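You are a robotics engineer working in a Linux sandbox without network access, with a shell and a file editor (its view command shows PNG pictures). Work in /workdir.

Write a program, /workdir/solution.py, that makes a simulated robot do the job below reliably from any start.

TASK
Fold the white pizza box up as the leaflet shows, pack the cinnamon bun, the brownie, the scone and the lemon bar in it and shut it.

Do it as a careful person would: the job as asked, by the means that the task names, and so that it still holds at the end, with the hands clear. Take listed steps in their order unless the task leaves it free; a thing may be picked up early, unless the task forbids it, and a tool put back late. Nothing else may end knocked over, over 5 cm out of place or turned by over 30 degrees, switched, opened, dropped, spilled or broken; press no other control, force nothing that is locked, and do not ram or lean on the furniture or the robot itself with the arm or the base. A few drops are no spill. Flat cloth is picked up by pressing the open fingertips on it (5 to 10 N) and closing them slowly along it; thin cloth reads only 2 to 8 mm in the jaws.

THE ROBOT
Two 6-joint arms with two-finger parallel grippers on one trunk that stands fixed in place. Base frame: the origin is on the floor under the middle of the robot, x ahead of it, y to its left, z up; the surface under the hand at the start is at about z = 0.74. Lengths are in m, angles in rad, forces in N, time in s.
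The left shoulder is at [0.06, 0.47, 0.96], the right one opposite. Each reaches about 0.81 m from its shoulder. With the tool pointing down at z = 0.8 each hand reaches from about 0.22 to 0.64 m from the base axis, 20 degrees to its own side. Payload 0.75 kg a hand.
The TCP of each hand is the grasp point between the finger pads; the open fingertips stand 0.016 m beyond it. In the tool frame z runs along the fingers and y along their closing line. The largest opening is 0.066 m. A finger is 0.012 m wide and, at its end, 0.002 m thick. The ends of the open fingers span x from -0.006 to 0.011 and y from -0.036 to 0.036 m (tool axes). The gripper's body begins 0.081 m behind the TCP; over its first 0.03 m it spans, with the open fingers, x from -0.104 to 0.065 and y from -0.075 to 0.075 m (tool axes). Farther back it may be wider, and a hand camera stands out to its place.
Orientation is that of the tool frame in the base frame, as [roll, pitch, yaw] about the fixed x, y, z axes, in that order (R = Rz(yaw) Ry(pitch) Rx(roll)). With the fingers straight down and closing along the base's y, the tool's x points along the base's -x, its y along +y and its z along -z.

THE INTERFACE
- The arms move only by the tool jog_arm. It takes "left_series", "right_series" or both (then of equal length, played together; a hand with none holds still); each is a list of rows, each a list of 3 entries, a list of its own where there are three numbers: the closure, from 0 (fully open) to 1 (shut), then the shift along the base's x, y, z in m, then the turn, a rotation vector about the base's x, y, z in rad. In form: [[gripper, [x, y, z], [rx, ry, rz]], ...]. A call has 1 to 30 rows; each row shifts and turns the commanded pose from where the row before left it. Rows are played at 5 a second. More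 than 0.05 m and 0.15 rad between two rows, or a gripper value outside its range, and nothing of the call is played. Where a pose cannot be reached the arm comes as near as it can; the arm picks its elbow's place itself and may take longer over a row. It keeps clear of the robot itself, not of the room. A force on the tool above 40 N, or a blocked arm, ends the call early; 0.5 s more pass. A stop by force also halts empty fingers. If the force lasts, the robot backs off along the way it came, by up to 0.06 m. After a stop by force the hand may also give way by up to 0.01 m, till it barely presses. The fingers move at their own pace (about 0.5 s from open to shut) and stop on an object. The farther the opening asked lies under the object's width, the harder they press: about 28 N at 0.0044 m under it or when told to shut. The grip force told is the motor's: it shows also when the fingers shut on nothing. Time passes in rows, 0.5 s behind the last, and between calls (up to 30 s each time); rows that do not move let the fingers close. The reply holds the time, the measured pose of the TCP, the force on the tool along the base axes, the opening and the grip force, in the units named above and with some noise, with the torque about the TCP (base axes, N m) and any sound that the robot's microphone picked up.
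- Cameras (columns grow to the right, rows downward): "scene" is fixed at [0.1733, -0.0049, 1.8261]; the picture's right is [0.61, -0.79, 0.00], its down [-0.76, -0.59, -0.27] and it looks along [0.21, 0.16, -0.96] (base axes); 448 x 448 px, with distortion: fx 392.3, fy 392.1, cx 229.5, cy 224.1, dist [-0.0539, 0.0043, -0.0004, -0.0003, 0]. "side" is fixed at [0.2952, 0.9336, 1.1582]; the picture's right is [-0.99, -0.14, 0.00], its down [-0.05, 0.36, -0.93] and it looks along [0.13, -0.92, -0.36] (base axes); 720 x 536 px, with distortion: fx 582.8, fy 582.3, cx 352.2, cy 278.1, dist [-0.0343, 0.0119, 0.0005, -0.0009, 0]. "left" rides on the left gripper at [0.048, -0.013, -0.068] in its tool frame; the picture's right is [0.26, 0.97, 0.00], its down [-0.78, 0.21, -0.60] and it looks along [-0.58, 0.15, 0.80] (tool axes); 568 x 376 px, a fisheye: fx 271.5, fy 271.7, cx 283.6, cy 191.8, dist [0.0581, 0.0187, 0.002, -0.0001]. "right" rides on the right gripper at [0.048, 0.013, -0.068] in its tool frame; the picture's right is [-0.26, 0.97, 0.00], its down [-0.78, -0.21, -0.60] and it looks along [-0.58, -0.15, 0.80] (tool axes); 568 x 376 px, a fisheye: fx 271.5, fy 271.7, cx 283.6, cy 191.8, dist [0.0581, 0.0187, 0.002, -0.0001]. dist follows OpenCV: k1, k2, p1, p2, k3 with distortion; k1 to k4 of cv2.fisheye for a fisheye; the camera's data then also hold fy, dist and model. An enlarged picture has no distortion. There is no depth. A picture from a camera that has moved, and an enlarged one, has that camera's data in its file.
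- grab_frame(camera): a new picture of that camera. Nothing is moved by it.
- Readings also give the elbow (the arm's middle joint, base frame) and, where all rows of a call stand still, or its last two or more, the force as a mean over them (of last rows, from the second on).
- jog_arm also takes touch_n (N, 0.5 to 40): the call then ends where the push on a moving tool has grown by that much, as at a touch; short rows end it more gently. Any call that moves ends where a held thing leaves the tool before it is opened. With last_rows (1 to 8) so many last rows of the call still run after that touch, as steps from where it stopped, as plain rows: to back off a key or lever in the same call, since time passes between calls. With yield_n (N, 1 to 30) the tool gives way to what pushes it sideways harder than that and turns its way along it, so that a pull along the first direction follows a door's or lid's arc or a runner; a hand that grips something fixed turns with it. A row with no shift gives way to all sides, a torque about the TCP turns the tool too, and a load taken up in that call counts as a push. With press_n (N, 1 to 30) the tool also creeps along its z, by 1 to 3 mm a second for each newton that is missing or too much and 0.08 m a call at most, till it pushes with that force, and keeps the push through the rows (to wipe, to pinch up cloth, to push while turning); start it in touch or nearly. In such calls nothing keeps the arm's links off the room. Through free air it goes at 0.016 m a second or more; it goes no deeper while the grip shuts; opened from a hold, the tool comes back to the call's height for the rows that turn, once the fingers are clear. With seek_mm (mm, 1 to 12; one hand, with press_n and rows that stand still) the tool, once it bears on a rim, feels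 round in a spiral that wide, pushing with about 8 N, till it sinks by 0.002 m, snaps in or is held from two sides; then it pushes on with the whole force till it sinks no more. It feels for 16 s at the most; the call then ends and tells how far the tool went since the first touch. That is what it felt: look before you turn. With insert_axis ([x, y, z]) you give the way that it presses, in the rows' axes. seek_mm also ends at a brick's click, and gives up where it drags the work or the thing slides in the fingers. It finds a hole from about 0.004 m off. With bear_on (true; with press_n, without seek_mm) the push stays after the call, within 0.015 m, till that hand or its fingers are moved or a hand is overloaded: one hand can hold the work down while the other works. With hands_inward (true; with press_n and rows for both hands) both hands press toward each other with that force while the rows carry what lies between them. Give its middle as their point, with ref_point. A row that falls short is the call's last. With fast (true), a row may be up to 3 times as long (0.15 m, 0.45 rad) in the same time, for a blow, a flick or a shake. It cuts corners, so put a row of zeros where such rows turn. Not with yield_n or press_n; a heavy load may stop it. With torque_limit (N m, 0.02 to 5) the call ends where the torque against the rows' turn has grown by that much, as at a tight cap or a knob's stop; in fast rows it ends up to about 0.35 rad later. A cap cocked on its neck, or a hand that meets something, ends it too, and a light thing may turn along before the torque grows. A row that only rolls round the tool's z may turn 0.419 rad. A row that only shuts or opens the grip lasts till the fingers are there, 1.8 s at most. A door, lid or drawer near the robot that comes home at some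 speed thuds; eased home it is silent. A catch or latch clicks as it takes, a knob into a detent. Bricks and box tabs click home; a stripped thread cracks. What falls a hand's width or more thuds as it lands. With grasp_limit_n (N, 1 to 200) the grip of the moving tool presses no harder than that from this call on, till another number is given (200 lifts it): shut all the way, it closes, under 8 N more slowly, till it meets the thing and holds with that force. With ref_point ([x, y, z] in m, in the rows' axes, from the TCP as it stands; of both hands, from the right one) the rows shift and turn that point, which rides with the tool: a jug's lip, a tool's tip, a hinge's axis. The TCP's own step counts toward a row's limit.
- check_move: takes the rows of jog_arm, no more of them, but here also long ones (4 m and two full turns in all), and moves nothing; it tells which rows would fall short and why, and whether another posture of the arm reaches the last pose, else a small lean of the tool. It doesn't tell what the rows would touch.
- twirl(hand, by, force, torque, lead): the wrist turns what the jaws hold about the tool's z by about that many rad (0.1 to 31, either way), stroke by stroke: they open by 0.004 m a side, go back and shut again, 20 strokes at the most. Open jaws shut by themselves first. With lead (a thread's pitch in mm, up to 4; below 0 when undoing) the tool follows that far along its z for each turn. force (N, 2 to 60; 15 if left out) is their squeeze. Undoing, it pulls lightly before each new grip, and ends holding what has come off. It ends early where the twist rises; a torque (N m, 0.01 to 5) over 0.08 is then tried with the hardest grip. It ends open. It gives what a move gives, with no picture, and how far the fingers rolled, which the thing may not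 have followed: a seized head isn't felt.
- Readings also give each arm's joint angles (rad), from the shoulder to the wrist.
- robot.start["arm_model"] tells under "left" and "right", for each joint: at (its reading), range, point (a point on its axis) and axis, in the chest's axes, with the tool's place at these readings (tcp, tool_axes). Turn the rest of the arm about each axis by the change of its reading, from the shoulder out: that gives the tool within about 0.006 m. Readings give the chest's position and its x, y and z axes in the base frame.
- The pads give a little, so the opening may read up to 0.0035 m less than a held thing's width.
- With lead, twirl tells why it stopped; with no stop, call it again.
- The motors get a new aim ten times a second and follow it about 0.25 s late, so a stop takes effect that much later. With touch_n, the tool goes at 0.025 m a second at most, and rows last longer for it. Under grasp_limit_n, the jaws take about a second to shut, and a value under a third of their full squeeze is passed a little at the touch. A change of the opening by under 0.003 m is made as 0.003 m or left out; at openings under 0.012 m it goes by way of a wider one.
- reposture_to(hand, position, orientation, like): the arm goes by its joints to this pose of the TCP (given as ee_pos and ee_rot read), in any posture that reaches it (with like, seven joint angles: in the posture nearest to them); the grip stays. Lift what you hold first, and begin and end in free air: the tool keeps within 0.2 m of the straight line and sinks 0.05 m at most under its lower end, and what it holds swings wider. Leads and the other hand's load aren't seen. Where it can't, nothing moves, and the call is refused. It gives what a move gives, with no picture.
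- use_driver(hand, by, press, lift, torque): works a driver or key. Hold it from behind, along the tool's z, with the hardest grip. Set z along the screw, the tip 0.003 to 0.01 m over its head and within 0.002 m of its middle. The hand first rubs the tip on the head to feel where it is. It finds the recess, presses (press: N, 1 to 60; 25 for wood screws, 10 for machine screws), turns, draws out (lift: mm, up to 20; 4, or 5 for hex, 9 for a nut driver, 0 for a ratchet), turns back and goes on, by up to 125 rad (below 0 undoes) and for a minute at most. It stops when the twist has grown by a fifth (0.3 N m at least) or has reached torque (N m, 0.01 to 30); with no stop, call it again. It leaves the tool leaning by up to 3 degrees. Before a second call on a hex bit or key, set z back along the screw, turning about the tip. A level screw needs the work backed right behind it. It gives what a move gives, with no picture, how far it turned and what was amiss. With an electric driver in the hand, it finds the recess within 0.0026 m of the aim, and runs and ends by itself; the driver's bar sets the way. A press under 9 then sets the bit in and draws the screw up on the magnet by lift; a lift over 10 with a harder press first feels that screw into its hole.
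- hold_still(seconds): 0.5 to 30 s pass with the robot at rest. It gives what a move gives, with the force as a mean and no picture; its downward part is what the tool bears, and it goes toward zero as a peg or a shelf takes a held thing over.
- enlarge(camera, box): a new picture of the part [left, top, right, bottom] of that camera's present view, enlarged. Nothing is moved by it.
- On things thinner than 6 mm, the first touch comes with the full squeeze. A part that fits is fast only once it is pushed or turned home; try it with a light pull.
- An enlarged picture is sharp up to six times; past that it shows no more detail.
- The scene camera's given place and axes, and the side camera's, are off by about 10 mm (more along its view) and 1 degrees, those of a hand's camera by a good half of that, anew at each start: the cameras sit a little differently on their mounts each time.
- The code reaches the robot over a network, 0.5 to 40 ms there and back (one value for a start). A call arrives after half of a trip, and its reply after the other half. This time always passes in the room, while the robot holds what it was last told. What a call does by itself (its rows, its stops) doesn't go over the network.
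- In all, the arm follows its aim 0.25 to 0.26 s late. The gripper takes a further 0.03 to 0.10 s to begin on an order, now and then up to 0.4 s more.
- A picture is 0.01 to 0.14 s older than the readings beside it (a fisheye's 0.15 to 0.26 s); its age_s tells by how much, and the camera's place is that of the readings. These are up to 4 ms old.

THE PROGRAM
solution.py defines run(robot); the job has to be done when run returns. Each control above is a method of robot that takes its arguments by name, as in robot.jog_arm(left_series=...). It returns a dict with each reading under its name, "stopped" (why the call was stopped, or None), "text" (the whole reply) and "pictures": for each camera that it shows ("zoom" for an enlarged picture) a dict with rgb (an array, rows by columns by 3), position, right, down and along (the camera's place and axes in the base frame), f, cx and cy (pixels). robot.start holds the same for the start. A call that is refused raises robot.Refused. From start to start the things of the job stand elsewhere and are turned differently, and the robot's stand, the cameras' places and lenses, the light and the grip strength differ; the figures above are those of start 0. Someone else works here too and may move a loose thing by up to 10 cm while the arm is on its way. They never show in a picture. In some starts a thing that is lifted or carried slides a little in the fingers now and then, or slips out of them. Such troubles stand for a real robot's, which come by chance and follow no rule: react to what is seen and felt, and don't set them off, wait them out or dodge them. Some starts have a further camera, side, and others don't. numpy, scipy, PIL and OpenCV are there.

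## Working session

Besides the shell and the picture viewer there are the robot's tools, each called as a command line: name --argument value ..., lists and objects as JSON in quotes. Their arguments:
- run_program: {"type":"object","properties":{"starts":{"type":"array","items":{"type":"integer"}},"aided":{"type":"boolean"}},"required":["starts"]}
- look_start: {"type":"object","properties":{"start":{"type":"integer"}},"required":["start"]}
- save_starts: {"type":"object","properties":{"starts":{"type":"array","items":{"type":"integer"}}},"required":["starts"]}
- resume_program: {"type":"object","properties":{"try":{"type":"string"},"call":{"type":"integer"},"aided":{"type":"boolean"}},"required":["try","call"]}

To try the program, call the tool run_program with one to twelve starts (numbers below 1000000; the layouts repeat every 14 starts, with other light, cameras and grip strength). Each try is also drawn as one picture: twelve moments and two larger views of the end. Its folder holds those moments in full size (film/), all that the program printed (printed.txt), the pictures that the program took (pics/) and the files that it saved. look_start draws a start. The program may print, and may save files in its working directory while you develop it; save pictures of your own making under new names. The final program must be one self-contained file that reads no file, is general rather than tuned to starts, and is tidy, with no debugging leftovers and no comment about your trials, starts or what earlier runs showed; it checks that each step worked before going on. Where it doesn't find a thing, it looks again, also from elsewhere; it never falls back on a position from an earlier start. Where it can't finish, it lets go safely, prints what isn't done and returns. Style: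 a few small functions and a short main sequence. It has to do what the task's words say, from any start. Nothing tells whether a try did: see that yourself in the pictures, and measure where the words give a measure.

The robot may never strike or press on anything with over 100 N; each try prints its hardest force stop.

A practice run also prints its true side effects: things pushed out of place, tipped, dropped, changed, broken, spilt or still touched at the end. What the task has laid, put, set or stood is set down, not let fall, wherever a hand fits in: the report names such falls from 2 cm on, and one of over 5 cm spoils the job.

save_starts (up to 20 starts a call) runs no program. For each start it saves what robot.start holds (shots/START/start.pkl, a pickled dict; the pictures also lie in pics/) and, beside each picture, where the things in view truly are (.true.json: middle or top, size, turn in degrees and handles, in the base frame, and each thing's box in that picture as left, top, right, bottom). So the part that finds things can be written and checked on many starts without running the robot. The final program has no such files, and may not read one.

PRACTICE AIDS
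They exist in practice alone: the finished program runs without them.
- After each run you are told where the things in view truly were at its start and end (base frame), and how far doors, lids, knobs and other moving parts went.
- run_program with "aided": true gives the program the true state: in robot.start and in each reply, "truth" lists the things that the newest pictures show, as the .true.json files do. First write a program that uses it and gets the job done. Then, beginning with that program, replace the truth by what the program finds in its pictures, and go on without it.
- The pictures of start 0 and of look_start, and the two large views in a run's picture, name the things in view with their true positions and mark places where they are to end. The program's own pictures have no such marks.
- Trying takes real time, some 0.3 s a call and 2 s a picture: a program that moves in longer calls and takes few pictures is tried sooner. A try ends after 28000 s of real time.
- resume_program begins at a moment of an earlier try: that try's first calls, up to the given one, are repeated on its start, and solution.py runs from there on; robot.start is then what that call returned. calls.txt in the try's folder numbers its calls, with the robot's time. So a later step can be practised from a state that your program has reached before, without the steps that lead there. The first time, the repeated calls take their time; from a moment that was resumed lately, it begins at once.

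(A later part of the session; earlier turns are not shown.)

```bash
cd /workdir && sed -n 860,1300p solution.py
```

```text
    board = bot.board.world(BOARD_HALF * SQUARE)
    bot.on_table = np.r_[bot.on_table, board]
    taken = ((plan.card > 0.3) | (plan.take(plan.view.warmth) < -0.9)) & (plan.points[..., 0] > 250)
    taken &= cv2.dilate(plan.draw(bot.box), patch(7)) == 0
    taken = cv2.morphologyEx(taken.astype('u1'), cv2.MORPH_OPEN, patch(5))
    cv2.fillConvexPoly(taken, plan.project(board).round().astype('i4'), 1)
    lain_on = plan.project(np.r_[bot.on_table, [[550, 0, TABLE]]])
    table = cv2.fillConvexPoly(np.zeros_like(taken), cv2.convexHull(lain_on.round().astype('i4')), 1)
    bot.map = plan, distance_from(taken) * plan.step, -distance_from(table) * plan.step


# ---------------------------------------------------------------- moving the box

@dataclass
class Place:
    """The box's pose that suits the arms best, the bounds within which they still reach, the limit of the left arm's
    stretch, a point of the box that needs the table under it, and the outline that box and hands need free."""
    best: tuple
    low: tuple
    high: tuple
    stretch: float
    foot: tuple
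    outline: list

    def drawback(self, bot, poses):
        def least(image, points):
            across, along = np.reshape(points, (-1, 2)).T
            spots = np.stack([x + across * cos(yaw) - along * sin(yaw), y + across * sin(yaw) + along * cos(yaw)], -1)
            return sample(image, (spots - plan.corner[:2]) / plan.step).min(1)

        plan, room, footing = bot.map
        x, y, yaw = poses.T[..., None]
        starts, runs, _ = edges_of(np.array(self.outline, float))
        excess = np.c_[np.maximum(self.low - poses, poses - self.high) * (1, 1, 3),
                       x - y - 4 * np.minimum(yaw, 0) - self.stretch,
                       -least(room, starts + np.linspace(0, 1, 12)[:, None, None] * runs) / 2,
                       -least(footing, self.foot) / 2]
        return np.sum(((poses - self.best) / (15, 35, 8)) ** 2, 1) + np.sum((np.maximum(excess, 0) / 3) ** 2, 1)

    def goal(self, bot):
        poses = np.mgrid[tuple(map(slice, self.low, np.add(self.high, 1), (4, 4, 1.0)))].reshape(3, -1).T
        return poses[self.drawback(bot, poses).argmin()]

    def holds_box(self, bot):
        goal = self.goal(bot)
        now, best = self.drawback(bot, np.array([bot.box.pose, goal]))
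        return now < best + 3 or norm((bot.box.pose - goal) * (1, 1, 2)) < 6


FLAT_LID = [(120, -268), (62, -345), (-120, -345)]
FLAT_PLACE = Place((404, -132, 0), (400, -144, -4), (428, -80, 6), 556, (0, 45),
                   [(-150, 140), (-78, 196), (78, 196), (130, 140), (148, -20), *FLAT_LID])
OPEN_PLACE = replace(FLAT_PLACE, low=(372, -144, -8))
FRONT_PLACE = Place((400, -75, 0), (376, -103, -6), (416, -35, 2), 482, (0, 105),
                    [(-130, 150), (-60, 222), (20, 222), (78, 196), (125, 135), *FLAT_LID])
LID_PLACE = Place((397, -70, -5), (369, -102, -13), (409, -30, 0), 530, (0, 80),
                  [(-90, 110), (90, 110), (150, -275), (95, -450), (-70, -450)])
WING_PLACE = replace(LID_PLACE, best=(405, -70, -2), low=(393, -86, -8), high=(417, -30, 2),
                     outline=[(-90, 110), (90, 110), (150, -230), *FLAT_LID])
PACKING_PLACE = Place((390, 20, 0), (366, -36, -8), (410, 40, 6), 430, (-25, 40),
                      [(-88, 100), (88, 100), (100, -300), (-100, -300)])
SHUTTING_PLACE = replace(PACKING_PLACE, low=(366, -100, -12), stretch=520, foot=(-25, 90))


def boxes_towards(box, goal, stretches=5):
    return [box.altered(box.pose + share * (goal - box.pose)) for share in np.linspace(0, 1, stretches + 1)]


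def on_floor(box, height=CARD, force=(0, 0, 0)):
    """The right fingertips on the middle of the tray's floor."""
    return aim(box, (0, -16, height), leaning(0, 15), 46, force=force)


def against_friction(start, end):
    """The way between two aims, with the pull added that sliding along it takes."""
    travel = end.point - start.point
    pull = 5 * travel / max(norm(travel), 6)
    return [replace(goal, force=goal.force + pull) for goal in (start, end)] + [end]


def feel(bot, **presses):
    """Press down, and correct the arms' height by where the fingertips come to rest."""
    for _ in range(5):
        bot.go(60, **presses)
        errors = [bot.arms[hand].lag()[2] for hand in presses]
        for hand, error in zip(presses, errors):
            bot.arms[hand].errors[8] -= error
        if np.abs(errors).max() < 1:
            return


def slide(bot, goal):
    """Press on the card and push it over the table, a stretch at a time. Only two hands can turn it."""
    def presses(box, height, force=0):
        def press(along, tilt, newtons):
            return aim(box, (0, 50, height) + twist @ Y * along, twist @ leaning(0, tilt), 46, force=-newtons * Z)

        return {'right': press(-66, 15, force), **({'left': press(100, -lean, 1.3 * force)} if lean else {})}

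    twist = yawed(max(0, -15 - bot.box.pose[2]))
    for lean in (25, 31, 37, 0):
        most = 25 if lean else 0
        end = np.r_[goal[:2], np.clip(goal[2], *(bot.box.pose[2] + [-most, most]))]
        boxes = boxes_towards(bot.box, end, 1 + int(norm((end - bot.box.pose) * (1, 1, 3)) / 35))
        if not lean or bot.left.reaches(*[presses(box, CARD)['left'] for box in boxes]):
            break
    bot.swing(**presses(bot.box, 90))
    if bot.look() > 8:
        return
    bot.go(**presses(bot.box, 15))
    for box in boxes[1:]:
        starts, ends = presses(bot.box, CARD, 10), presses(box, CARD, 10)
        feel(bot, **starts)
        bot.box = box
        bot.go(60, **{hand: against_friction(starts[hand], ends[hand]) for hand in ends})
    bot.rise(*ends, height=90)
    bot.look(slack=30)


def slide_to(bot, place, times=3):
    """A slide falls a little short, so each further one aims beyond the goal by what is still missing."""
    beyond, most = np.zeros(3), np.array([10, 10, 5])
    for _ in range(times):
        if not place.holds_box(bot):
            goal = place.goal(bot)
            slide(bot, goal + beyond)
            beyond = np.clip(beyond + goal - bot.box.pose, -most, most)


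def poke(arm, point, force=0, along=None):
    """The shut fingers at a point, leaning towards their shoulder; or the open ones, abreast, to push along a line."""
    lean = np.interp(norm((point - arm.shoulder)[:2]), (520, 720), (15, 37))
    if along is None:
        return Aim(point + Z, yawed(bearing(point - arm.shoulder) - 90) @ leaning(0, lean, Y), force=-force * Z)
    return Aim(point + 2 * Z, yawed(bearing(along) - 90) @ leaning(0, lean, -X), FULL_OPENING, force=-force * Z)


def board_pushing(bot, shift, gap):
    """The fingertips' way along the table that pushes the board by the middle of an edge."""
    along = unit(shift)
    edge = bot.board.world([0, 0, 0]) - along * BOARD_HALF / np.abs(along @ bot.board.axes()).max()
    return np.linspace(edge - gap * along, edge + shift, 2 + int((gap + norm(shift)) / 20))


def push_board(bot, arm, way, along=None):
    """Skim over the table in short stretches, and step back before each to feel its height again."""
    def at(point, height, force=0):
        return {arm.name: poke(arm, point + height * Z, force, along)}

    bot.swing(**at(way[0], 90))
    bot.go(**at(way[0], 15))
    for start, end in zip(way, way[2:]):
        bot.go(60, **at(start, 4))
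        feel(bot, **at(start, 0, 8))
        bot.go(40, **at(start, 0))
        bot.go(40, **at(end, 0))
        if arm.lag()[2] > 5:
            raise Failed('the fingers have slipped onto the board')
    bot.go(60, **at(way[-2], 10))
    bot.rise(arm.name)


def make_room(bot):
    """If the board lies where the box's front has to be folded, push it away from the blank for the time being."""
    def in_the_way():
        return np.abs(bot.board.local(Frame(FRONT_PLACE.low).world([120, 135, 0]))[:2]).max() < 45

    if in_the_way():
        sides = np.r_[bot.board.axes().T[:2], -bot.board.axes().T[:2]]
        away = sides[np.argmax(sides[:, :2] @ (bot.board.pose - bot.box.pose)[:2])]
        bot.board_home = bot.board_home or bot.board
        push_board(bot, bot.right, board_pushing(bot, 130 * away, 55), away)
        survey(bot)
    return not in_the_way()


# ---------------------------------------------------------------- the tray

def about_hinge(angle, radius, inward=0, onward=0):
    """How far out and up a point on a raised panel lies, and a force towards its hinge and onward round it."""
    return ((radius * cos(angle) + CARD / 2 * sin(angle), radius * sin(angle)),
            (-inward * cos(angle) - onward * sin(angle), onward * cos(angle) - inward * sin(angle)))


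def beside(box, side, opening, at, axes, force=(0, 0)):
    """The outer fingertip so far out from a side wall's hinge and so far up."""
    point = side * (76.6 + at[0]), -10 - 10 * side, at[1]
    return aim(box, point, axes, opening, side, (side * force[0], 0, force[1]))


def holding_floor(box, side, height, force=(0, 0, 0)):
    """The left fingertips on the floor, clear of the side wall that is being folded."""
    point = (22, 45, height) if side == NEAR else (-17, 30, height)
    return aim(box, point, leaning(0, -40), 47 - 3 * side, force=force)


def start_near_side(bot):
    """Push a finger pad against the flat wall's edge and lift it by friction, till a crease stays."""
    def tip(at, force=(0, 0)):
        return beside(bot.box, NEAR, FULL_OPENING, at, leaning(7, 0), force)

    def hold(height, force=(0, 0, 0)):
        return holding_floor(bot.box, NEAR, height, force)

    bot.swing(left=hold(80), right=tip((60, 80)))
    for _ in range(3):
        bot.confirm()
        bot.go(70, left=[hold(CARD + 3), hold(CARD, -19 * Z)], right=[tip((57, 12)), tip((57, 6))])
        bot.go(70, right=tip((56, 0), (0, -1)))
        for down in (2, 0, -2):
            bot.go(30, left=hold(CARD, (-5, 0, -19)), right=tip((51, 0), (-12, -down)))
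            if bot.right.lag()[0] > -4:
                break
        lifting = [tip(*about_hinge(angle, 50, 12, 5)) for angle in (6, 14, 22, 28, 36)]
        bot.go(25, right=[tip((51, 0), (-12, 0)), *lifting])
        slipped = norm(bot.right.lag()) > 14
        bot.go(60, left=hold(CARD, -19 * Z), right=[tip(at) for at in ((46, 28), (62, 26))])
        if not slipped:
            return


def start_far_side(bot):
    """Hold the flat wall down and tilt the blank up by the near wall, till a crease stays."""
    def hold(height, force=(0, 0, 0)):
        return bot.aim((106, -15, height), leaning(0, 12, Y), 40, force=force)

    def wall(tilt, opening, height=26, lift=0):
        rotation = turn(np.radians(tilt) * Y)
        point = 76.6 * X + rotation @ [-153.2 - height * cos(bot.angle('near side')), 46, height]
        return bot.aim(point, rotation @ leaning(0, -46), opening, force=lift * Z)

    bot.swing(left=wall(0, 40, 80), right=hold(80))
    bot.confirm()
    bot.go(120, left=wall(0, 40), right=[hold(10), hold(CARD, -14 * Z)])
    bot.go(grip=12, left=[wall(0, 0)] * 3)
    bot.go(70, carrying=True, left=[wall(tilt, 0, lift=2) for tilt in (8, 16, 24, 34)])
    bot.wait(4)
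    bot.go(70, left=[wall(24, 0), wall(15, 0)])
    bot.rise('right')
    bot.go(60, left=[wall(8, 0), wall(1, 0)] + [wall(1, 36)] * 2 + [wall(0, 36, 80)])
    bot.swing(left=holding_floor(bot.box, FAR, 80), right=beside(bot.box, FAR, 50, (62, 80), leaning(-7, 12)))


def fold_side(bot, side):
    """The left hand holds the floor. A right fingertip gets under the side wall and lays it well over."""
    name = named('side', side)

    def tip(opening, at, force=(0, 0)):
        return beside(bot.box, side, opening, at, leaning(5, 10) if side == NEAR else leaning(-7, 12), force)

    def hold(height, force=(0, 0, 0)):
        return holding_floor(bot.box, side, height, force)

    slide_to(bot, FLAT_PLACE if side == NEAR else OPEN_PLACE)
    if bot.angle(name) > 30:
        bot.swing(left=hold(80), right=tip(50, (62, 80)))
    else:
        (start_near_side if side == NEAR else start_far_side)(bot)
        bot.box.angle[name] = 13
    bot.look()
    bot.go(80, left=[hold(CARD + 3), hold(CARD, -19 * Z)], right=[tip(50, (62, 12)), tip(50, (60, 2))])
    under = [tip(50, (48, 2), (-7, 0)), tip(50, (42, 12), (-8, 1)), tip(45, (34, 22), (-8, 1)),
             tip(40, (23, 30), (-8, 1))]
    over = ((75, 35), (90, 30), (105, 30), (120, 30), (135, 25), (155 + 3 * side, 20))
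    bot.go(40, left=hold(CARD, (3 * side, 0, -19)),
           right=under + [tip(opening, *about_hinge(angle, 38, 0, 6)) for angle, opening in over])
    bot.wait(7)
    back = ((130, 38, 25), (110, 38, 25), (90, 40, 45), (75, 42, 50))
    bot.go(80, left=hold(CARD, -15 * Z),
           right=[tip(opening, *about_hinge(angle, radius)) for angle, radius, opening in back] + [tip(50, (12, 70))])
    bot.rise(*HANDS)
    bot.step_aside(*HANDS)
    ears = {named('ear', side, end): (-45, 5) for end in (FRONT, BACK)}
    bot.look({name: (0, 110), **ears}, 30, **{name: 88})
    return bot.angle(name) > 72


def at_ear(box, side, end, lean, inward, along, height, opening, finger, force=(0, 0)):
    """A fingertip so far inward of a side wall and so far beyond its end."""
    point = side * (76.6 - inward), end * (78.2 + along), height
    return aim(box, point, leaning(*lean), opening, finger * side, (-side * force[0], end * force[1], 0))


def fold_ear(bot, side, end):
    """One hand holds the floor. The other pushes the ear in and then pinches it towards its side wall."""
    def hold(height, force=(0, 0, 0)):
        if end == FRONT:
            return on_floor(bot.box, height, force)
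        return bot.aim((0, 40, height), leaning(0, -40), 55, force=force)

    def go(speed, lean, *way):
        bot.go(speed, **{hand: [at_ear(bot.box, side, end, lean, *at) for at in way]})

    name, wall = named('ear', side, end), named('side', side)
    hand, holder = HANDS if end == FRONT else HANDS[::-1]
    outside, clear = ((-3 * side, -28), (0, -28)) if end == FRONT else ((-3 * side, 8), (0, 5))
    pushing, pinching = ((0, -30), (0, -30)) if end == FRONT else (outside, clear)
    slide_to(bot, FRONT_PLACE if end == FRONT else OPEN_PLACE)
    bot.swing(**{holder: hold(80), hand: at_ear(bot.box, side, end, outside, -37, 45, 80, 55, 1)})
    bot.confirm()
    bot.go(**{holder: [hold(12), hold(CARD, -18 * Z)]})
    if bot.angle(name) < 45:
        go(80, outside, (-37, 45, 20, 55, 1), (-24, 45, 9, 40, 1))
        go(40, pushing, *[(46 * sin(angle) - 2, 46 * cos(angle) + 7 * sin(angle), 9, 25, 1,
                           (3 * cos(angle), -3 * sin(angle))) for angle in range(0, 101, 20)])
        bot.wait(4)
        go(100, clear, (46, 25, 12, 25, 1), (40, 40, 68, 25, 1))
    go(100, clear, (38, 58, 68, 64, -1), (38, 50, 16, 64, -1))
    go(50, pinching, (40, 20, 16, 64, -1), (40, 0, 16, 64, -1, (0, -3)), (38, -18, 16, 58, -1, (0, -3)),
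       (33, -30, 16, 45, -1, (0, -2)), (22, -36, 16, 23, -1))
    bot.wait(6)
    go(80, pinching, (38, -20, 16, 60, -1), (40, 10, 20, 62, -1), (40, 20, 68, 62, -1))
    bot.rise(*HANDS)
    bot.step_aside(*HANDS)
    bot.look({name: (-45, 120), wall: (60, 110)}, **{name: 88})
    return bot.angle(name) > 80


def start_front(bot):
    """Hold the flat front down and tilt the tray up by the near wall, till a crease stays."""
    def hold(height, force=(0, 0, 0)):
        return bot.aim((0, 112, height), leaning(0, -32), 50, force=force)

    def wall(tilt, opening, height=26, lift=0):
        point = (-76.6 - height * cos(bot.angle('near side')), 81.6 - 106 * cos(tilt) + height * sin(tilt),
                 106 * sin(tilt) + height * cos(tilt))
        return bot.aim(point, leaning(6, 12 - tilt / 3), opening, force=lift * Z)

    bot.swing(left=hold(80), right=wall(0, 40, 80))
    bot.confirm()
    bot.go(150, left=[hold(10), hold(CARD, -14 * Z)], right=wall(0, 40))
    bot.go(grip=12, right=[wall(0, 0)] * 2)
    bot.go(60, carrying=True, right=[wall(tilt, 0, lift=2) for tilt in (8, 16, 24, 34)])
    bot.wait(4)
    bot.go(60, right=[wall(24, 0), wall(15, 0)])
    bot.rise('left')
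    bot.go(60, right=[wall(8, 0), wall(1, 0), wall(1, 30), wall(0, 30, 75)])
    bot.look({'front': (0, 30)}, front=13)


def raise_front(bot):
    """The right hand holds the floor. A left fingertip gets under the front and stands it up."""
    def tip(at, force=(0, 0), opening=55):
        return bot.aim((-20, 81.6 + at[0], at[1]), leaning(0, -25, Y), opening, 1, (0, *force))

    slide_to(bot, FRONT_PLACE)
    if bot.angle('front') < 8:
        start_front(bot)
    bot.swing(left=tip((124, 80)), right=on_floor(bot.box, 75))
    bot.confirm()
    bot.go(150, left=[tip((124, 10)), tip((118, 3))], right=[on_floor(bot.box, 10), on_floor(bot.box, CARD, -18 * Z)])
    up = ((15, 92), (30, 92), (45, 90), (60, 86), (75, 78), (92, 68))
    bot.go(50, left=[tip((94, 4), (-2, 0))] + [tip(*about_hinge(angle, radius, 0, 3)) for angle, radius in up])
    bot.wait(5)
    back = ((70, 85), (50, 100), (42, 125))
    bot.go(80, left=[tip(*about_hinge(angle, radius)) for angle, radius in back] + [tip((118, 130), opening=20)])
    bot.rise('right', height=75)
    bot.look({'front': (0, 80)}, front=49)
    return bot.angle('front') > 35


def over_front(box, y, z, lean, opening, force=(0, 0)):
    """The inner one of the left fingertips, which stand astride the front wall."""
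    return aim(box, (-20, y, z), leaning(8, -lean, Y), opening, -1, (0, *force))


def roll_over(bot):
    """With the right hand on the floor, roll the wall's top and the inner wall over the ears."""
    def tip(*how):
        return over_front(bot.box, *how)

    bot.swing(left=tip(175, 120, 27, 50), right=on_floor(bot.box, 75))
    bot.look({'front': (20, 95), 'rim': (0, 100), 'inner': (0, 100)})
    bot.go(150, right=[on_floor(bot.box, 75), on_floor(bot.box, 10), on_floor(bot.box, CARD, -18 * Z)])
    bot.go(left=[tip(175, 120, 27, 50), tip(165, 62, 27, 50)])
    bot.go(50, left=[tip(150, 62, 27, 50), tip(120, 80, 27, 50, (-1, 0)), tip(84, 92, 27, 50, (-2, 0)),
                     tip(62, 88, 25, 55, (-2, -2)), tip(46, 78, 24, 58, (-1, -4)), tip(36, 66, 22, 60, (0, -5))])
    bot.wait(5)
    for step in (tip(54, 77, 25, 50, (1, -3)), tip(54, 60, 25, 44, (0, -5)), tip(53, 45, 15, 37, (1, -7))):
        bot.go(30, left=step)
        bot.wait(1)
    away = ((-18, 25, 27), (-30, 62, 30), (-90, 100, 20))
    bot.go(80, right=[on_floor(bot.box)] + [bot.aim((0, y, z), leaning(0, lean), 46) for y, z, lean in away])
    bot.go(30, left=tip(58, 34, 8, 28, (1, -6)))
    bot.follow(front=88, rim=90, inner=55)


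def lock_front(bot):
    """Squeeze the two walls together and push the tabs home. Tells how thick the wall has become."""
    def tip(*how):
        return over_front(bot.box, *how)

    for lean in (-7, -10, -13):
        bot.go(30, left=tip(59, 12, lean, 28, (0, -3)))
        bot.go(30, grip=200, left=[tip(66, 10, lean, 10), tip(74, 10, lean, 0)])
        bot.wait(2)
        if bot.left.opening < 11:
            break
    bot.go(30, grip=9, left=[tip(78, 10, 0, 0)] * 2)
    bot.wait(2)
    bot.go(15, left=tip(78, 8, 0, 0, (0, -15)))
    bot.wait(2)
    thickness = bot.left.opening
    bot.go(60, left=[tip(78, 12, 0, 0)] + [tip(55, 12, 0, 46)] * 4 + [tip(55, 80, 5, 46)])
    return thickness


def roll_front(bot):
    roll_over(bot)
    thickness = lock_front(bot)
    bot.step_aside(*HANDS)
    walls = 'near side', 'far side'
    bot.look(dict.fromkeys(walls, (75, 100)), front=89, rim=80, inner=99, **dict.fromkeys(walls, 89))
    return 6 < thickness < 11


# ---------------------------------------------------------------- the lid

def on_front(box, opening=0, height=18, force=(0, 0, 0)):
    """The left fingertips on both faces of the finished front wall."""
    return aim(box, (-10, 78.5, height), leaning(12, 0, Y), opening, force=force)


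def hold_front(bot):
    if bot.left.aim.opening > 0:
        bot.swing(left=on_front(bot.box, 36, 80))
        bot.confirm()
        bot.go(150, left=on_front(bot.box, 36))
        bot.go(grip=200, left=[on_front(bot.box)] * 3)
        if not 6 < bot.left.opening < 12:
            raise Failed('the front wall is not in the fingers')


def tipping(bot, *angles):
    """The left hand's way that tips the tray over its front edge through these angles."""
    way = [on_front(bot.box.altered(tip=angle), force=-6 * Z) for angle in angles]
    bot.box.tip = angles[-1]
    return way


def drag_to(bot, place):
```

```bash
cd /workdir && sed -n 1300,1740p solution.py
```

```text
def drag_to(bot, place):
    """Move the box by its front wall."""
    hold_front(bot)
    if not place.holds_box(bot):
        goal = place.goal(bot)
        bot.go(left=tipping(bot, 0) + [on_front(box, 0, 19) for box in boxes_towards(bot.box, goal)])
        bot.box = bot.box.altered(goal)
        bot.go(left=tipping(bot, 0))
        bot.look()


def leave_at(bot, place):
    """Bring the box to the place, if it is not there, and take the left hand off it."""
    if bot.left.aim.opening == 0 or not place.holds_box(bot):
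        drag_to(bot, place)
        bot.go(left=[on_front(bot.box, 30), on_front(bot.box, 30, 80)])
        bot.step_aside('left')
        bot.look({'back': (0, 70)})


def astride(box, panel, point, along, opening, flip=1):
    """Fingertips on both faces of a panel at this point of the blank, pointing along the blank."""
    rotation, shift = box.frames()[panel]
    axes = box.axes() @ rotation @ tool_axes([*along, 0], flip * Z)
    return Aim(box.world(rotation @ [*point, CARD / 2] + shift), axes, opening)


def raise_back(bot):
    """Tip the tray to lift the lid off the table, get under the lid and swing it upright."""
    def tip(angle, radius=205, lean=45):
        return aim(bot.box.altered(tip=0), (0, -81.6 - radius * cos(angle), radius * sin(angle)), leaning(0, lean, Y))

    drag_to(bot, LID_PLACE)
    bot.go(left=tipping(bot, 8, 16))
    bot.swing(right=tip(28, 300, 25))
    bot.go(grip=200, right=[tip(20, 290, 25), tip(6, 275), tip(6, 225), tip(7)])
    bot.go(left=tipping(bot, 8, 0), right=[tip(14), tip(20)])
    bot.go(120, right=[tip(angle, lean=45 - angle / 6) for angle in (30, 40, 55, 70, 85, 96)])
    bot.wait(6)
    back = [tip(angle, lean=45 - angle / 6) for angle in (80, 65, 50, 35, 25)]
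    bot.go(120, right=back + [tip(25, 280, 25), tip(40, 320, 15)])
    bot.step_aside('right')
    bot.look({'back': (0, 70)}, back=37)
    return bot.angle('back') > 24


def slant_lid(bot, slope):
    """Hold the tray tipped so that the lid slants up at an angle at which the right hand can take its edges."""
    drag_to(bot, LID_PLACE)
    bot.go(left=tipping(bot, np.clip(slope - bot.angle('back'), 5, 25)))
    bot.look({'back': (0, 70)})


def twist_wing(bot, side):
    """Take the wing by its faces and turn it in."""
    name = named('wing', side)

    def at(angle, opening, off=0):
        point = side * (90 + off * sin(30)), -243 - off * cos(30)
        return astride(bot.box.altered(**{name: angle}), name, point, (-side * sin(30), cos(30)), opening, -1)

    slant_lid(bot, 44 if side == FAR else 55)
    bot.swing(right=at(25, 62, 65).moved(20 * Z))
    bot.go(right=[at(25, 62, 65), at(20, 62)])
    bot.go(grip=200, right=[at(20, 0)] * 3)
    bot.go(right=[at(angle, 0) for angle in (40, 55, 70, 85, 100, 112)])
    bot.wait(4)
    bot.go(right=[at(angle, 0) for angle in (95, 80, 62)] + [at(62, 30), at(62, 30, 80)])
    bot.step_aside('right')
    bot.look({name: (0, 100), 'back': (0, 70)}, **{name: 58})
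    return bot.angle(name) > 42


def twist_flap(bot):
    """Take the flap by its faces and turn it in, while the lid comes down flat on the table."""
    def at(opening, y=-296, **angles):
        return astride(bot.box.altered(**angles), 'flap', (0, y), (0, 1), opening)

    slant_lid(bot, 46)
    bot.swing(right=at(60, -385, flap=15).moved(30 * Z))
    bot.go(right=[at(60, -360, flap=15), at(60, flap=15)])
    bot.go(grip=200, right=[at(0, flap=15)] * 3)
    for tip, back, flap in ((0.6, 0.8, 40), (0.3, 0.6, 65), (0, 0.3, 85), (0, -0.03, 100)):
        bot.go(left=tipping(bot, tip * bot.box.tip), right=at(0, back=back * bot.angle('back'), flap=flap))
    bot.wait(5)
    bot.go(right=[at(0, back=0, flap=85), at(50, back=0, flap=85), at(50, back=0, flap=85).moved(70 * Z)])
    bot.step_aside('right')
    bot.look({'flap': (0, 100), 'back': (0, 20)}, back=1, flap=55)
    return bot.angle('flap') > 40


def crease_wing(bot, side):
    """With the lid flat on the table, lay the wing over and press it, so that it stays upright."""
    name, radius = named('wing', side), 28

    def at(out, height, lean, opening, finger=0, inward=0, down=0):
        point = side * (72.2 + out), -212, height
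        return bot.aim(point, leaning(side * lean, 0, -X), opening, -side * finger, (-side * inward, 0, -down))

    def held(angle, *force):
        return at(radius * cos(angle), CARD / 2 + radius * sin(angle), angle - 90, 0, 0, *force)

    def pressed(angle, lean, opening, *force):
        out, height = about_hinge(angle, radius)[0]
        return at(out, height + CARD / 2 * (1 - cos(angle)), lean, opening, 1, *force)

    drag_to(bot, WING_PLACE)
    bot.swing(right=at(12, 95, 0, 60))
    bot.confirm()
    raised = 130 * sin(bot.angle('back')) * Z
    bot.go(right=at(12, 26, 0, 60).moved(raised))
    bot.go(grip=200, right=[at(4, 28, 0, 25).moved(raised)] + [held(90).moved(raised)] * 4)
    bot.go(right=[held(90, 0, 2), held(103, 0, 4), held(116, 0, 6), held(131, 0, 8), held(131, 2, 9)])
    bot.follow(back=0, **{name: 131})
    bot.wait(3)
    bot.go(30, 0.4, right=[pressed(133, 36, 12, 2, 9), pressed(136, 24, 18, 2, 9), pressed(140, 10, 26, 2, 9)])
    bot.follow(**{name: 138})
    bot.go(30, right=[pressed(148, 4, 30, 2, 9), pressed(157, 0, 30, 2, 9)])
    bot.wait(6)
    bot.go(60, right=[pressed(135, 0, 32), pressed(105, 0, 35), at(15, 32, 0, 45, 1), at(18, 85, 0, 45, 1)])
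    bot.step_aside('right')
    bot.look({name: (30, 115), 'back': (0, 20)}, **{name: 90})
    return bot.angle(name) > 83


def behind_lid(box, sweep, along=128, off=0, push=0):
    """The shut fingers on the lid's outside. The back wall takes the sweep's first 90 degrees, the lid the rest."""
    slope = sweep + box.tip
    lean = np.interp(slope, (30, 90, 180), (55, 45, 12))
    depth = CARD / 2 + off + 25 * np.tan(np.radians(max(0, 113 - lean - slope)))
    point = box.altered(back=min(sweep, 90), lid=max(0, sweep - 90)).on('lid', [0, -132.4 - along, -depth])
    return Aim(box.world(point), box.axes() @ leaning(0, lean + box.tip, Y), force=-push * Z)


def stand_lid(bot):
    """Swing the lid up again."""
    def at(*how):
        return behind_lid(bot.box, *how)

    drag_to(bot, LID_PLACE)
    bot.swing(right=at(0, 225, -110))
    bot.go(left=tipping(bot, 6, 12), right=at(0, 220, -20))
    bot.go(right=[at(0, 205, 8), at(0, 128, 8)])
    for tip, sweep in ((8, 10), (4, 20), (0, 30)):
        bot.go(left=tipping(bot, tip), right=at(sweep))
    bot.go(120, right=[at(sweep) for sweep in (45, 60, 75, 90, 100, 112)])
    bot.wait(3)
    bot.go(120, right=[at(sweep) for sweep in (90, 75, 60, 45)] + [at(45, 128, 35), at(45, 200, 35)])
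    bot.step_aside('right')
    bot.look({'back': (0, 70)}, back=38, lid=5)
    return bot.angle('back') > 20


# ---------------------------------------------------------------- packing

def packed_before(bot, pastry):
    return [bot.box.world([*other.spot, 20]) for other in PASTRIES[:PASTRIES.index(pastry)]]


def views_of(bot, areas):
    """The scene camera's view of each area (centre, half width), and then the left hand's view of the first."""
    for centre, half in areas:
        yield bot.scene_view(np.r_[centre[:2], TABLE], 2 * half + 120), centre, half
    centre, half = areas[0]
    over = np.r_[centre[:2], TABLE + 170]
    facing = yawed(bearing(over - bot.left.shoulder) + 90)
    bot.swing(left=Aim(over + 45 * facing @ Y, facing @ leaning(0, -25, -X), FULL_OPENING))
    view, _ = bot.hand_view('left')
    bot.step_aside('left')
    yield view, centre, half


def locate(bot, pastry, *areas):
    """The pastry's foot and yaw, from the first view in which it shows."""
    packed = packed_before(bot, pastry)
    for view, centre, half in views_of(bot, areas):
        score, foot, _ = find_pastry(view, pastry, centre, half, BOARD, taken=packed)
        if score > pastry.sure:
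            on_board = np.abs(bot.board.local(foot)[:2]).max() < BOARD_HALF
            return find_pastry(view, pastry, foot, 20, BOARD if on_board else CARD, 1, packed)[1:]
    raise Failed(f'the {pastry.name} is not to be seen')


def neighbours(bot, pastry, foot):
    """The other pastries that may stand in the fingers' way."""
    view = bot.scene_view(foot, 260)
    found = [find_pastry(view, other, foot, 70, BOARD) for other in PASTRIES[PASTRIES.index(pastry) + 1:]]
    return packed_before(bot, pastry) + [other for score, other, _ in found if score > 0.45]


def choose_hold(bot, pastry, foot, yaw):
    """The hand's axes over the pastry, its axes in the box's frame over the pastry's spot, and the width held."""
    def drawback(hold):
        twist, width = hold
        tips = foot + np.outer((-1, 1), yawed(facing + twist) @ X) * (width / 2 + 8)
        room = [np.abs(np.abs(bot.box.local(tips)[:, :2]).max(1) - 77)]
        room += [norm((tips - other)[:, :2], axis=1) - 27 for other in others]
        return width + abs(twist) / 10 - 10 * min(np.min(room), 7)

    others = neighbours(bot, pastry, foot)
    facing = bearing(foot - bot.left.shoulder) + 90
    twists = wrap(np.array([90, 0]) + yaw - facing, 180) if pastry.period else (0, -25, 25, -50, 50)
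    for twist, width in sorted(zip(twists, [pastry.width] + [pastry.length] * 4), key=drawback):
        for lean in (15, 20, 25, 30, 35):
            here, there = (yawed(angle) @ leaning(0, -lean) for angle in (facing + twist, 90 * (width > pastry.width)))
            if bot.left.reaches(Aim(foot - 6 * yawed(facing) @ Y, here), bot.aim(np.r_[pastry.spot, 0] + 6 * X, there)):
                return here, there, width
    raise Failed(f'the {pastry.name} is out of reach')


def check_grip(bot, pastry, width):
    if abs(bot.left.opening + 4 - width) > 12:
        raise Failed(f'the {pastry.name} is not in the fingers')


def take(bot, pastry, foot, axes, width):
    """Centre the fingers on the pastry by the hand's camera and close them lightly. Tells where they are."""
    def over(height):
        return Aim(foot + height * Z, axes, min(width + 18, FULL_OPENING))

    bot.swing(left=over(80))
    bot.go(left=[over(50), over(36)])
    score, seen, _ = find_pastry(bot.hand_view('left')[0], pastry, foot, 25, foot[2] - TABLE, 1)
    onward, across, _ = (seen - foot) @ axes
    if score < 0.35 or abs(onward) > 15 or abs(across) > 12:
        raise Failed(f'the {pastry.name} is not under the hand')
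    foot = foot + across * axes[:, 1]
    bot.go(left=[over(36), over(25), over(9)])
    if bot.left.lag()[2] > 9:
        raise Failed(f'the fingers do not get down beside the {pastry.name}')
    grip = Aim(foot + 9 * Z, axes)
    bot.go(grip=4, left=[grip] * 8)
    check_grip(bot, pastry, width)
    return grip


def carry(bot, pastry, grip, axes, width):
    """Take the pastry to its spot and set it down there; if that fails, set it back where it was."""
    def over(height, opening=0):
        return bot.aim((*pastry.spot, CARD + height), axes, opening)

    try:
        bot.go(150, carrying=True, left=[grip.moved(63 * Z), over(82)])
        check_grip(bot, pastry, width)
        seen_freely = bot.box
        if bot.follow() < 20:
            bot.box = seen_freely
        bot.go(100, carrying=True, left=[over(82), over(30)])
        bot.go(40, carrying=True, left=over(11))
    except Failed:
        if bot.left.opening > width / 2:
            bot.rise('left')
            bot.go(80, left=[grip.moved(63 * Z), grip.moved(2 * Z)])
        raise
    bot.go(left=[over(11, width + 7)] * 3 + [over(82, width + 7)])


def pack(bot, pastry):
    bot.look({'back': (0, 70)})
    leave_at(bot, PACKING_PLACE)
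    between = (bot.box.pose + bot.board.pose) / 2
    foot, yaw = locate(bot, pastry, (bot.board.pose, 110), (bot.box.pose, 50), (between, 330))
    axes, axes_in_box, width = choose_hold(bot, pastry, foot, yaw)
    carry(bot, pastry, take(bot, pastry, foot, axes, width), axes_in_box, width)
    bot.step_aside('left')
    bot.look()
    foot, _ = locate(bot, pastry, (bot.box.pose, 50))
    return np.abs(bot.box.local(foot)[:2] - pastry.spot).max() < 15


# ---------------------------------------------------------------- shutting

def on_lid(bot, sweep, push=0, along=75, off=0):
    return behind_lid(bot.box, sweep, along, off, push)


def on_rim(bot, y, z, lean, force=(0, 0)):
    """The left fingertips abreast, on or over the front wall."""
    return bot.aim((0, y, z), leaning(0, -lean, -X), 50, force=(0, *force))


def lower_lid(bot):
    """The left hand holds the front wall down while the right one swings the lid over, till the flap is at the wall."""
    lid, rim = partial(on_lid, bot), partial(on_rim, bot)
    start = bot.angle('back') + 0.7 * bot.angle('lid')
    bot.swing(left=rim(75, 90, 45), right=lid(start, 0, 200, 35))
    bot.confirm()
    bot.go(grip=200, left=[rim(75, 57, 45), rim(75, 53, 45, (0, -6))], right=lid(start, 0, 128, 25))
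    up = [lid(sweep, 0, 128) for sweep in np.linspace(start, max(start, 85), 4)]
    bot.go(120, right=up + [lid(95, 0, 100), lid(103, 1, 80), lid(110, 1), lid(120, 2)])
    bot.go(40, right=[lid(sweep, 2.5) for sweep in (128, 136, 144, 150)])
    bot.go(left=[rim(78, 60, 45), rim(120, 65, 40), rim(122, 88, 18)])
    bot.go(40, right=lid(157, 2.5))
    bot.follow(back=90, lid=67, flap=min(bot.angle('flap'), 60))


def tuck_flap(bot):
    """The left hand bends the flap in behind the front wall, and the right one pushes the lid down after it."""
    def edge(flap, push=0, off=0):
        _, y, z = bot.box.altered(flap=flap).on('flap', [0, -325.8, 0])
        return rim(y + 5 + off, z + np.interp(flap, (15, 50), (2, -13)), 18, (-push, 0))

    lid, rim = partial(on_lid, bot), partial(on_rim, bot)
    start = min(bot.angle('flap'), 60)
    bot.go(60, left=[edge(start, 0, 14), edge(start), edge((start + 70) / 2)])
    bot.go(30, left=[edge(70, 1), edge(85, 3), edge(100, 4.5)], right=[lid(157, push) for push in (3, 3.5, 4)])
    bot.wait(1)
    bot.follow(flap=98)
    bot.go(25, left=rim(73, 54, 20, (-4.5, 0)), right=lid(159, 4))
    bot.wait(1)
    bot.go(15, left=rim(74, 54, 24, (-4.5, 0)), right=[lid(164, 8), lid(170, 10)])
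    bot.wait(1)
    bot.go(60, left=[rim(95, 62, 26), rim(92, 100, 35)], right=lid(170, 5))
    bot.follow(lid=83, flap=85)


def press_lid(bot):
    """Press the lid's front home and take the hands off."""
    lid, rim = partial(on_lid, bot), partial(on_rim, bot)
    bot.go(60, left=[rim(60, 95, 40), rim(60, 70, 40, (0, -2)), rim(60, 53, 40, (0, -7))],
           right=[lid(170, 5), lid(170, 5), lid(177, 2)])
    bot.wait(5)
    bot.go(right=[bot.right.aim.moved(0), bot.right.aim.moved([0, -40, 80])])
    bot.wait(3)
    bot.go(left=[rim(60, 62, 40), rim(110, 120, 32)])
    bot.step_aside(*HANDS)


def shut(bot):
    leave_at(bot, SHUTTING_PLACE)
    lower_lid(bot)
    tuck_flap(bot)
    press_lid(bot)
    bot.look({'lid': (45, 100), 'back': (40, 93), 'flap': (0, 90)}, 30, back=87, lid=93)
    return bot.angle('lid') + bot.angle('back') > 168


def push_box_back(bot, distance):
    """Push the shut box by its front wall."""
    way = ((20, 90), (20, 20), (-distance, 20), (20 - distance, 25))
    over, *along = (poke(bot.left, bot.box.world([0, 84 + y, z])) for y, z in way)
    bot.swing(left=over)
    bot.go(50, left=along)
    bot.rise('left', height=110)
    bot.step_aside('left')
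    bot.box.pose = np.r_[bot.box.world(-distance * Y)[:2], bot.box.pose[2]]
    bot.look(slack=30)


def return_board(bot):
    """If the board was pushed away, push the shut box off its place and the board back."""
    def astray():
        bot.board = find_board(bot.scene_view(), bot.board.pose)
        return (bot.board_home.pose - bot.board.pose) * [1, 1, 0]

    def clear_after(distance):
        corners = bot.board_home.local(bot.box.world(85 * SQUARE - distance * Y))
        return np.abs(corners[:, :2]).max(1).min() > BOARD_HALF

    if not bot.board_home:
        return True
    distance = next(filter(clear_after, range(0, 200, 10)), 0)
    if distance:
        push_box_back(bot, distance)
    push_board(bot, bot.left, board_pushing(bot, astray(), 30))
    bot.step_aside('left')
    bot.board.pose[:2] = bot.board_home.pose[:2]
    return norm(astray()) < 30


# ---------------------------------------------------------------- the job

def withdraw(bot, arm):
    """Set the tray down, open the fingers a little, draw the hand back and take it out of the view."""
    if arm is bot.left and bot.box.tip:
        bot.go(left=tipping(bot, 0))
    loose = replace(arm.aim.moved(0), opening=max(arm.aim.opening, min(arm.opening + 14, FULL_OPENING)))
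    bot.go(**{arm.name: [loose, loose, loose.moved(-60 * loose.axes[:, 2])]})
    bot.rise(arm.name, height=130)
    bot.step_aside(arm.name)


def let_go(bot):
    for arm in (bot.right, bot.left):
        for _ in range(3):
            with suppress(Failed, bot.robot.Refused):
                withdraw(bot, arm)
                break


def place_blank(bot):
    """Slide the blank to where both hands reach it best, and feel the table's height there."""
    survey(bot)
    if not make_room(bot):
        return False
    slide(bot, FLAT_PLACE.goal(bot))
    slide_to(bot, FLAT_PLACE, 6)
    return norm((bot.box.pose - FLAT_PLACE.goal(bot)) * (1, 1, 2)) < 35


JOB = [('find the blank', find_blank),
       ('slide the blank into reach', place_blank),
       ('calibrate the arms', calibrate),
       ('place the blank', place_blank),
       *[(f'fold the {named("side", side)} wall', fold_side, side) for side in (NEAR, FAR)],
       *[(f'fold the {named("ear", side, end)}', fold_ear, side, end) for end in (BACK, FRONT) for side in (FAR, NEAR)],
       ('raise the front wall', raise_front),
       ('roll the front wall over', roll_front),
       ('raise the back wall', raise_back),
       *[(f'turn the {named("wing", side)} in', twist_wing, side) for side in (FAR, NEAR)],
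       ('turn the flap in', twist_flap),
       *[(f'crease the {named("wing", side)}', crease_wing, side) for side in (FAR, NEAR)],
       ('stand the lid up', stand_lid),
       *[(f'pack the {pastry.name}', pack, pastry) for pastry in PASTRIES],
       ('shut the lid', shut),
       ('put the board back', return_board)]


def succeeds(bot, what, step, *arguments):
    """Try a step till its own check says that it has worked, five times at most."""
    for _ in range(5):
        try:
            if step(bot, *arguments):
                return True
            print(f'Could not {what} yet.')
        except (Failed, bot.robot.Refused) as trouble:
            print(f'Could not {what}: {trouble}.')
            let_go(bot)
            bot.follow()
    return False


def run(robot):
    bot = Bot(robot)
    for done, job in enumerate(JOB):
        if not succeeds(bot, *job):
            let_go(bot)
            print('Not done:', '; '.join(what for what, *_ in JOB[done:]))
            return
    print('The box is folded, packed and shut.')
```

```bash
cd /workdir && cat dev/build.py && cat dev/suffix.py && ls runs | tail -15 && grep -n JOB runs/070_start54/trace.txt | tail -8
```

```text
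"""build.py clean | dev [STATE.pkl] [stop=N]"""
import sys,glob
src=''.join(open(f).read() for f in sorted(glob.glob('/workdir/src/[a-z]_*.py'))).rstrip('\n')+'\n'
open('/workdir/dev/final.py','w').write(src)
if sys.argv[1]=='dev':
    opt=dict(a.split('=',1) for a in sys.argv[2:])
    src+='\n\nOPT = %r\n'%opt+open('/workdir/dev/suffix.py').read()
if sys.argv[1]!='only': open('/workdir/solution.py','w').write(src)
compile(src,'solution.py','exec')
import pickle, time, traceback, sys
np.set_printoptions(linewidth=220, suppress=True, precision=1)
_D = dict(calls=0, n=0, truth=[], clock=0, job='', pic=None, log=None)
_NAMES = {'right side': 'near side', 'left side': 'far side', 'right front ear': 'near front ear', 'right back ear': 'near back ear',
          'left front ear': 'far front ear', 'left back ear': 'far back ear', 'front wall': 'front', 'wall top': 'rim', 'inner wall': 'inner',
          'back wall': 'back', 'lid': 'lid', 'right lid wing': 'near wing', 'left lid wing': 'far wing', 'lid flap': 'flap'}
def _short(n): return ''.join(w[0] for w in n.split()).upper() if ' ' in n else n
def log(*a):
    if _D['log'] is None: _D['log'] = open('trace.txt', 'w')
    print(*a, file=_D['log'], flush=True)
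class _P(pickle.Pickler):
    def persistent_id(s, o): return o.__name__ if isinstance(o, type) and globals().get(o.__name__) is o and o.__module__ == __name__ else None
class _U(pickle.Unpickler):
    def persistent_load(s, n): return globals()[n]
def _dump(o, name):
    with open(name, 'wb') as f: _P(f).dump(o)
_read = Arm.read
def _myread(s, reply):
    _read(s, reply); s.load = np.r_[reply[s.name + '_contact_force'], 1000 * np.array(reply[s.name + '_torque'])]
Arm.read = _myread
_call = Arms.call
def _mycall(s, control, **k):
    r = _call(s, control, **k); _D['calls'] += 1; _D['clock'] = r.get('clock', _D['clock'])
    f = sys._getframe(1)
    while f.f_code.co_name in ('play', 'go', 'swing', 'wait', 'rise', 'step_aside', 'scene_view', 'hand_view', 'go_on', '<listcomp>'): f = f.f_back
    where = '%s:%d' % (f.f_code.co_name, f.f_lineno)
    if control in ('grab_frame', 'enlarge'):
        _D['truth'] = r.get('truth') or []; _D['n'] += 1
        p = _D['pic'] = r['pictures']['zoom' if control == 'enlarge' else k['camera']]
        log('  pic', _D['n'], 'call', _D['calls'], k['camera'], where)
        _dump(dict(p=p, truth=_D['truth'], q={h: a.joints for h, a in s.arms.items()}, box=s.box, scene=(s.scene.eye, s.scene.axes)), 'p%03d.pkl' % _D['n'])
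    else:
        B = yawed(s.box.pose[2]).T
        with open('log.pkl', 'ab') as out: pickle.dump(dict(call=_D['calls'], where=where, control=control, moved=[h for h in HANDS if h + '_series' in k], stopped=r['stopped'], clock=r['clock'],
            **{h: dict(q=a.joints, cmd=tuple(a.commanded), load=a.load, wanted=a.wanted, sent=a.sent, heading=a.heading, force=a.aim.force, errors=a.errors.copy()) for h, a in s.arms.items()}), out)
        hs = [h for h in HANDS if control == 'hold_still' or h + '_series' in k or k.get('hand') == h]
        log('c%d %.0fs %s' % (_D['calls'], r['clock'], where), *['| %s e%s F%s o%.1f' % (h[0], (B @ s.arms[h].lag()).round().astype(int), (-B @ s.arms[h].load[:3]).round().astype(int), s.arms[h].opening) for h in hs])
    for l in r['text'].split('\n'):
        if l and not l.startswith(('clock', 'left_', 'right_', 'chest', 'left joints', 'right joints', 'stops so far', 'taken')) and 'of its own' not in l: log('  >>', l[:170])
    return r
Arms.call = _mycall
def _true():
    T = {t['name']: t for t in _D['truth']}; B = T.get('white pizza box')
    return T, (None if B is None else np.array([1000 * B['centre'][0], 1000 * B['centre'][1], wrap(B['yaw'] - 180)])), {_NAMES[n[16:]]: t['now'] for n, t in T.items() if n[16:] in _NAMES}
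_fit = fit_box
def fit_box(plan, box, ranges, *a, **k):
    t = time.process_time(); out = _fit(plan, box, ranges, *a, **k); T, pose, ang = _true()
    im = np.clip(plan.take(plan.view.rgb)[..., ::-1], 0, 255).astype('u1').copy()
    for name, (R, sh) in out.frames().items():
        P = out.world(np.c_[PANELS[name][3], np.full(len(PANELS[name][3]), 1.5)] @ R.T + sh)
        cv2.polylines(im, [np.round(16 * plan.project(P)).astype('i4')], True, (0, 0, 255), 1, cv2.LINE_AA, 4)
    cv2.imwrite('z%03d.png' % _D['n'], np.ascontiguousarray(im.transpose(1, 0, 2)[::-1, ::-1]))
    log('  L%d' % _D['n'], out.pose, 'moved', out.pose - box.pose, 'mis %.2f' % plan.mismatch(out), '' if pose is None else 'err %s' % (out.pose - pose), 'tip %.0f' % out.tip if out.tip else '',
        *['%s=%.0f/%s' % (_short(n), out.angle[n], '%.0f' % ang[n] if n in ang else '?') for n in PANELS if n in ranges or (n in ang and abs(ang[n] - out.angle[n]) > 5)], '%.1fs' % (time.process_time() - t))
    return out
_align = View.align
def _myalign(s, box, reaches):
    e, A = s.eye, s.axes; ok = _align(s, box, reaches); log('  align', ok, np.array(getattr(s, 'quality', 0)), s.eye - e, np.degrees(turn_vector(s.axes @ A.T))); return ok
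View.align = _myalign
_fit_arms = fit_arms
def fit_arms(bot, shots):
    before = bot.box.pose.copy(); r = _fit_arms(bot, shots); log('  fit_arms %.2f' % r, len(shots), 'gauge', bot.box.pose - before)
    for h, a in bot.arms.items(): log('   ', h, a.errors * np.repeat([1000, 1000, 1, 1000, 1, 1000], 3))
    _dump([(a.name, g, v.eye, v.axes) for a, g, v in shots], 'shots.pkl')
    return r
_find = find_pastry
def find_pastry(view, pastry, *a, **k):
    r = _find(view, pastry, *a, **k); t = _true()[0].get(pastry.name)
    log('  food', pastry.name, '%.2f' % r[0], r[1], r[2], *([] if t is None else ['err', r[1][:2] - 1000 * np.array(t['centre'][:2]), 'yaw', t['yaw'], 'tilt', t['tilt']])); return r
_succeeds = succeeds
def succeeds(bot, what, step, *arguments):
    k = [j[0] for j in JOB].index(what)
    if k < _D.get('first', 0): return True
    if k >= int(OPT.get('stop', 99)): raise StopIteration
    _dump(({n: v for n, v in vars(bot).items() if n != 'robot'}, k, _D['calls'], _D['n']), 'job%02d.state' % k)
    log('JOB', k, what, 'call', _D['calls'], '%.0fs' % _D['clock'])
    def traced(*a):
        try: ok = step(*a)
        except Exception as e:
            log('  !!', repr(e)); raise
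        if not ok: log('  !! not yet')
        return ok
    return _succeeds(bot, what, traced, *arguments)
_Bot, _run = Bot, run
def run(robot):
    if 'state' in OPT:
        state, _D['first'], _D['calls'], _D['n'] = _U(open(OPT['state'], 'rb')).load()
        def init(s, robot): vars(s).update(state, robot=robot)
        Bot.__init__ = init
    try: _run(robot)
    except StopIteration: print('stopped as asked')
    except Exception: print(traceback.format_exc()[-1500:])
069_start54
069_start55
069_start58
069_start61
069_start66
070_start38
070_start54
070_start64
070_start65
070_start66
070_start80
071_start108
071_start38
071_start66
071_start94
491:JOB 17 crease the near wing call 364 720s
515:JOB 18 stand the lid up call 382 762s
533:JOB 19 pack the cinnamon bun call 397 794s
568:JOB 20 pack the lemon bar call 421 845s
594:JOB 21 pack the brownie call 438 870s
620:JOB 22 pack the scone call 455 895s
646:JOB 23 shut the lid call 472 920s
681:JOB 24 put the board back call 501 977s
```

```bash
cd /workdir && cat >> dev/suffix.py <<'EOF'
if 'hand' in OPT:
    _views = views_of
    def views_of(bot, areas):
        for k, v in enumerate(_views(bot, areas)):
            if k == len(areas): yield v
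EOF
python3 dev/build.py dev hand=1 state=/workdir/runs/070_start54/job19.state
```

```text
(no output)
```

resume_program --try "070_start54" --call 397 --aided true

```text
start 54: the program ran to its end; ended at 870 s after 80 calls; force stops 0; side effects: none; picture: runs/072_start54/film.png
truly, at the start (base frame, m): white pizza box middle [0.332, -0.161, 0.741], turned 153.0 degrees; cinnamon bun middle [0.471, 0.129, 0.762], turned -150.0 degrees; white pizza box inside top [0.331, -0.163, 0.743], turned 153.0 degrees; brownie middle [0.549, 0.171, 0.761], turned -144.0 degrees; scone middle [0.596, 0.092, 0.763], turned -130.0 degrees; lemon bar middle [0.518, 0.049, 0.76], turned -65.0 degrees; white pizza box front wall middle [0.38, -0.065, 0.741], turned to -0.0 degrees (shut 90.0, open 0.0); white pizza box right side middle [0.241, -0.115, 0.741], turned to -0.0 degrees (shut 90.0, open 0.0); white pizza box wall top middle [0.393, -0.04, 0.741], turned to -0.0 degrees (shut 90.0, open 0.0); white pizza box right front ear middle [0.289, -0.019, 0.741], turned to -0.0 degrees (shut 90.0, open 0.0); white pizza box left side middle [0.423, -0.207, 0.741], turned to -0.0 degrees (shut 90.0, open 0.0); white pizza box inner wall middle [0.406, -0.014, 0.741], turned to 0.0 degrees (shut 90.0, open 0.0); white pizza box left front ear middle [0.471, -0.112, 0.741], turned to -0.0 degrees (shut 90.0, open 0.0); white pizza box back wall middle [0.283, -0.257, 0.741], turned to -0.0 degrees (shut 90.0, open 0.0); white pizza box right back ear middle [0.192, -0.21, 0.741], turned to 0.0 degrees (shut 90.0, open 0.0); white pizza box left back ear middle [0.374, -0.302, 0.741], turned to 0.0 degrees (shut 90.0, open 0.0)
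truly, at the end (base frame, m): white pizza box middle [0.375, -0.034, 0.741], turned -179.0 degrees; cinnamon bun middle [0.472, 0.129, 0.762], turned -149.0 degrees; white pizza box inside top [0.375, -0.036, 0.743], turned -179.0 degrees; brownie middle [0.549, 0.172, 0.761], turned -143.0 degrees; scone middle [0.597, 0.093, 0.763], turned -130.0 degrees; lemon bar middle [0.52, 0.049, 0.76], turned -65.0 degrees; white pizza box lid flap middle [0.379, -0.254, 0.907], turned to 56.4 degrees (shut 90.0, open 0.0); white pizza box right lid wing middle [0.307, -0.196, 0.846], turned to 94.1 degrees (shut 90.0, open 0.0); white pizza box lid middle [0.378, -0.207, 0.831], turned to 7.5 degrees (shut 90.0, open 0.0); white pizza box left lid wing middle [0.449, -0.194, 0.846], turned to 92.0 degrees (shut 90.0, open 0.0); white pizza box right back ear middle [0.329, -0.113, 0.767], turned to 90.0 degrees (shut 90.0, open 0.0)
truly, parts that move: white pizza box front wall turns from 90 (shut) to 0 (open) degrees: -0 at the start, -0 to 91.7 on the way, 89.5 at the end; white pizza box right side turns from 90 (shut) to 0 (open) degrees: -0 at the start, -0 to 154.7 on the way, 90.9 at the end; white pizza box wall top turns from 90 (shut) to 0 (open) degrees: -0 at the start, -0.1 to 96 on the way, 81.1 at the end; white pizza box right front ear turns from 90 (shut) to 0 (open) degrees: -0 at the start, -58.4 to 155.5 on the way, 89.6 at the end; white pizza box left side turns from 90 (shut) to 0 (open) degrees: -0 at the start, -0 to 158 on the way, 90.3 at the end; white pizza box inner wall turns from 90 (shut) to 0 (open) degrees: 0 at the start, 0 to 111.2 on the way, 98 at the end; white pizza box left front ear turns from 90 (shut) to 0 (open) degrees: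 -0 at the start, -68.4 to 157.1 on the way, 89.6 at the end; white pizza box back wall turns from 90 (shut) to 0 (open) degrees: -0 at the start, -2.2 to 40.7 on the way, 39.9 at the end
Could not pack the cinnamon bun: the left hand cannot reach [499. 139. 910.].
Could not pack the cinnamon bun: the left hand cannot reach [499. 139. 910.].
Could not pack the cinnamon bun: the left hand cannot reach [499. 139. 910.].
Could not pack the cinnamon bun: the left hand cannot reach [499. 139. 910.].
Could not pack the cinnamon bun: the left hand cannot reach [499. 139. 910.].
Not done: pack the cinnamon bun; pack the lemon bar; pack the brownie; pack the scone; shut the lid; put the board back
```

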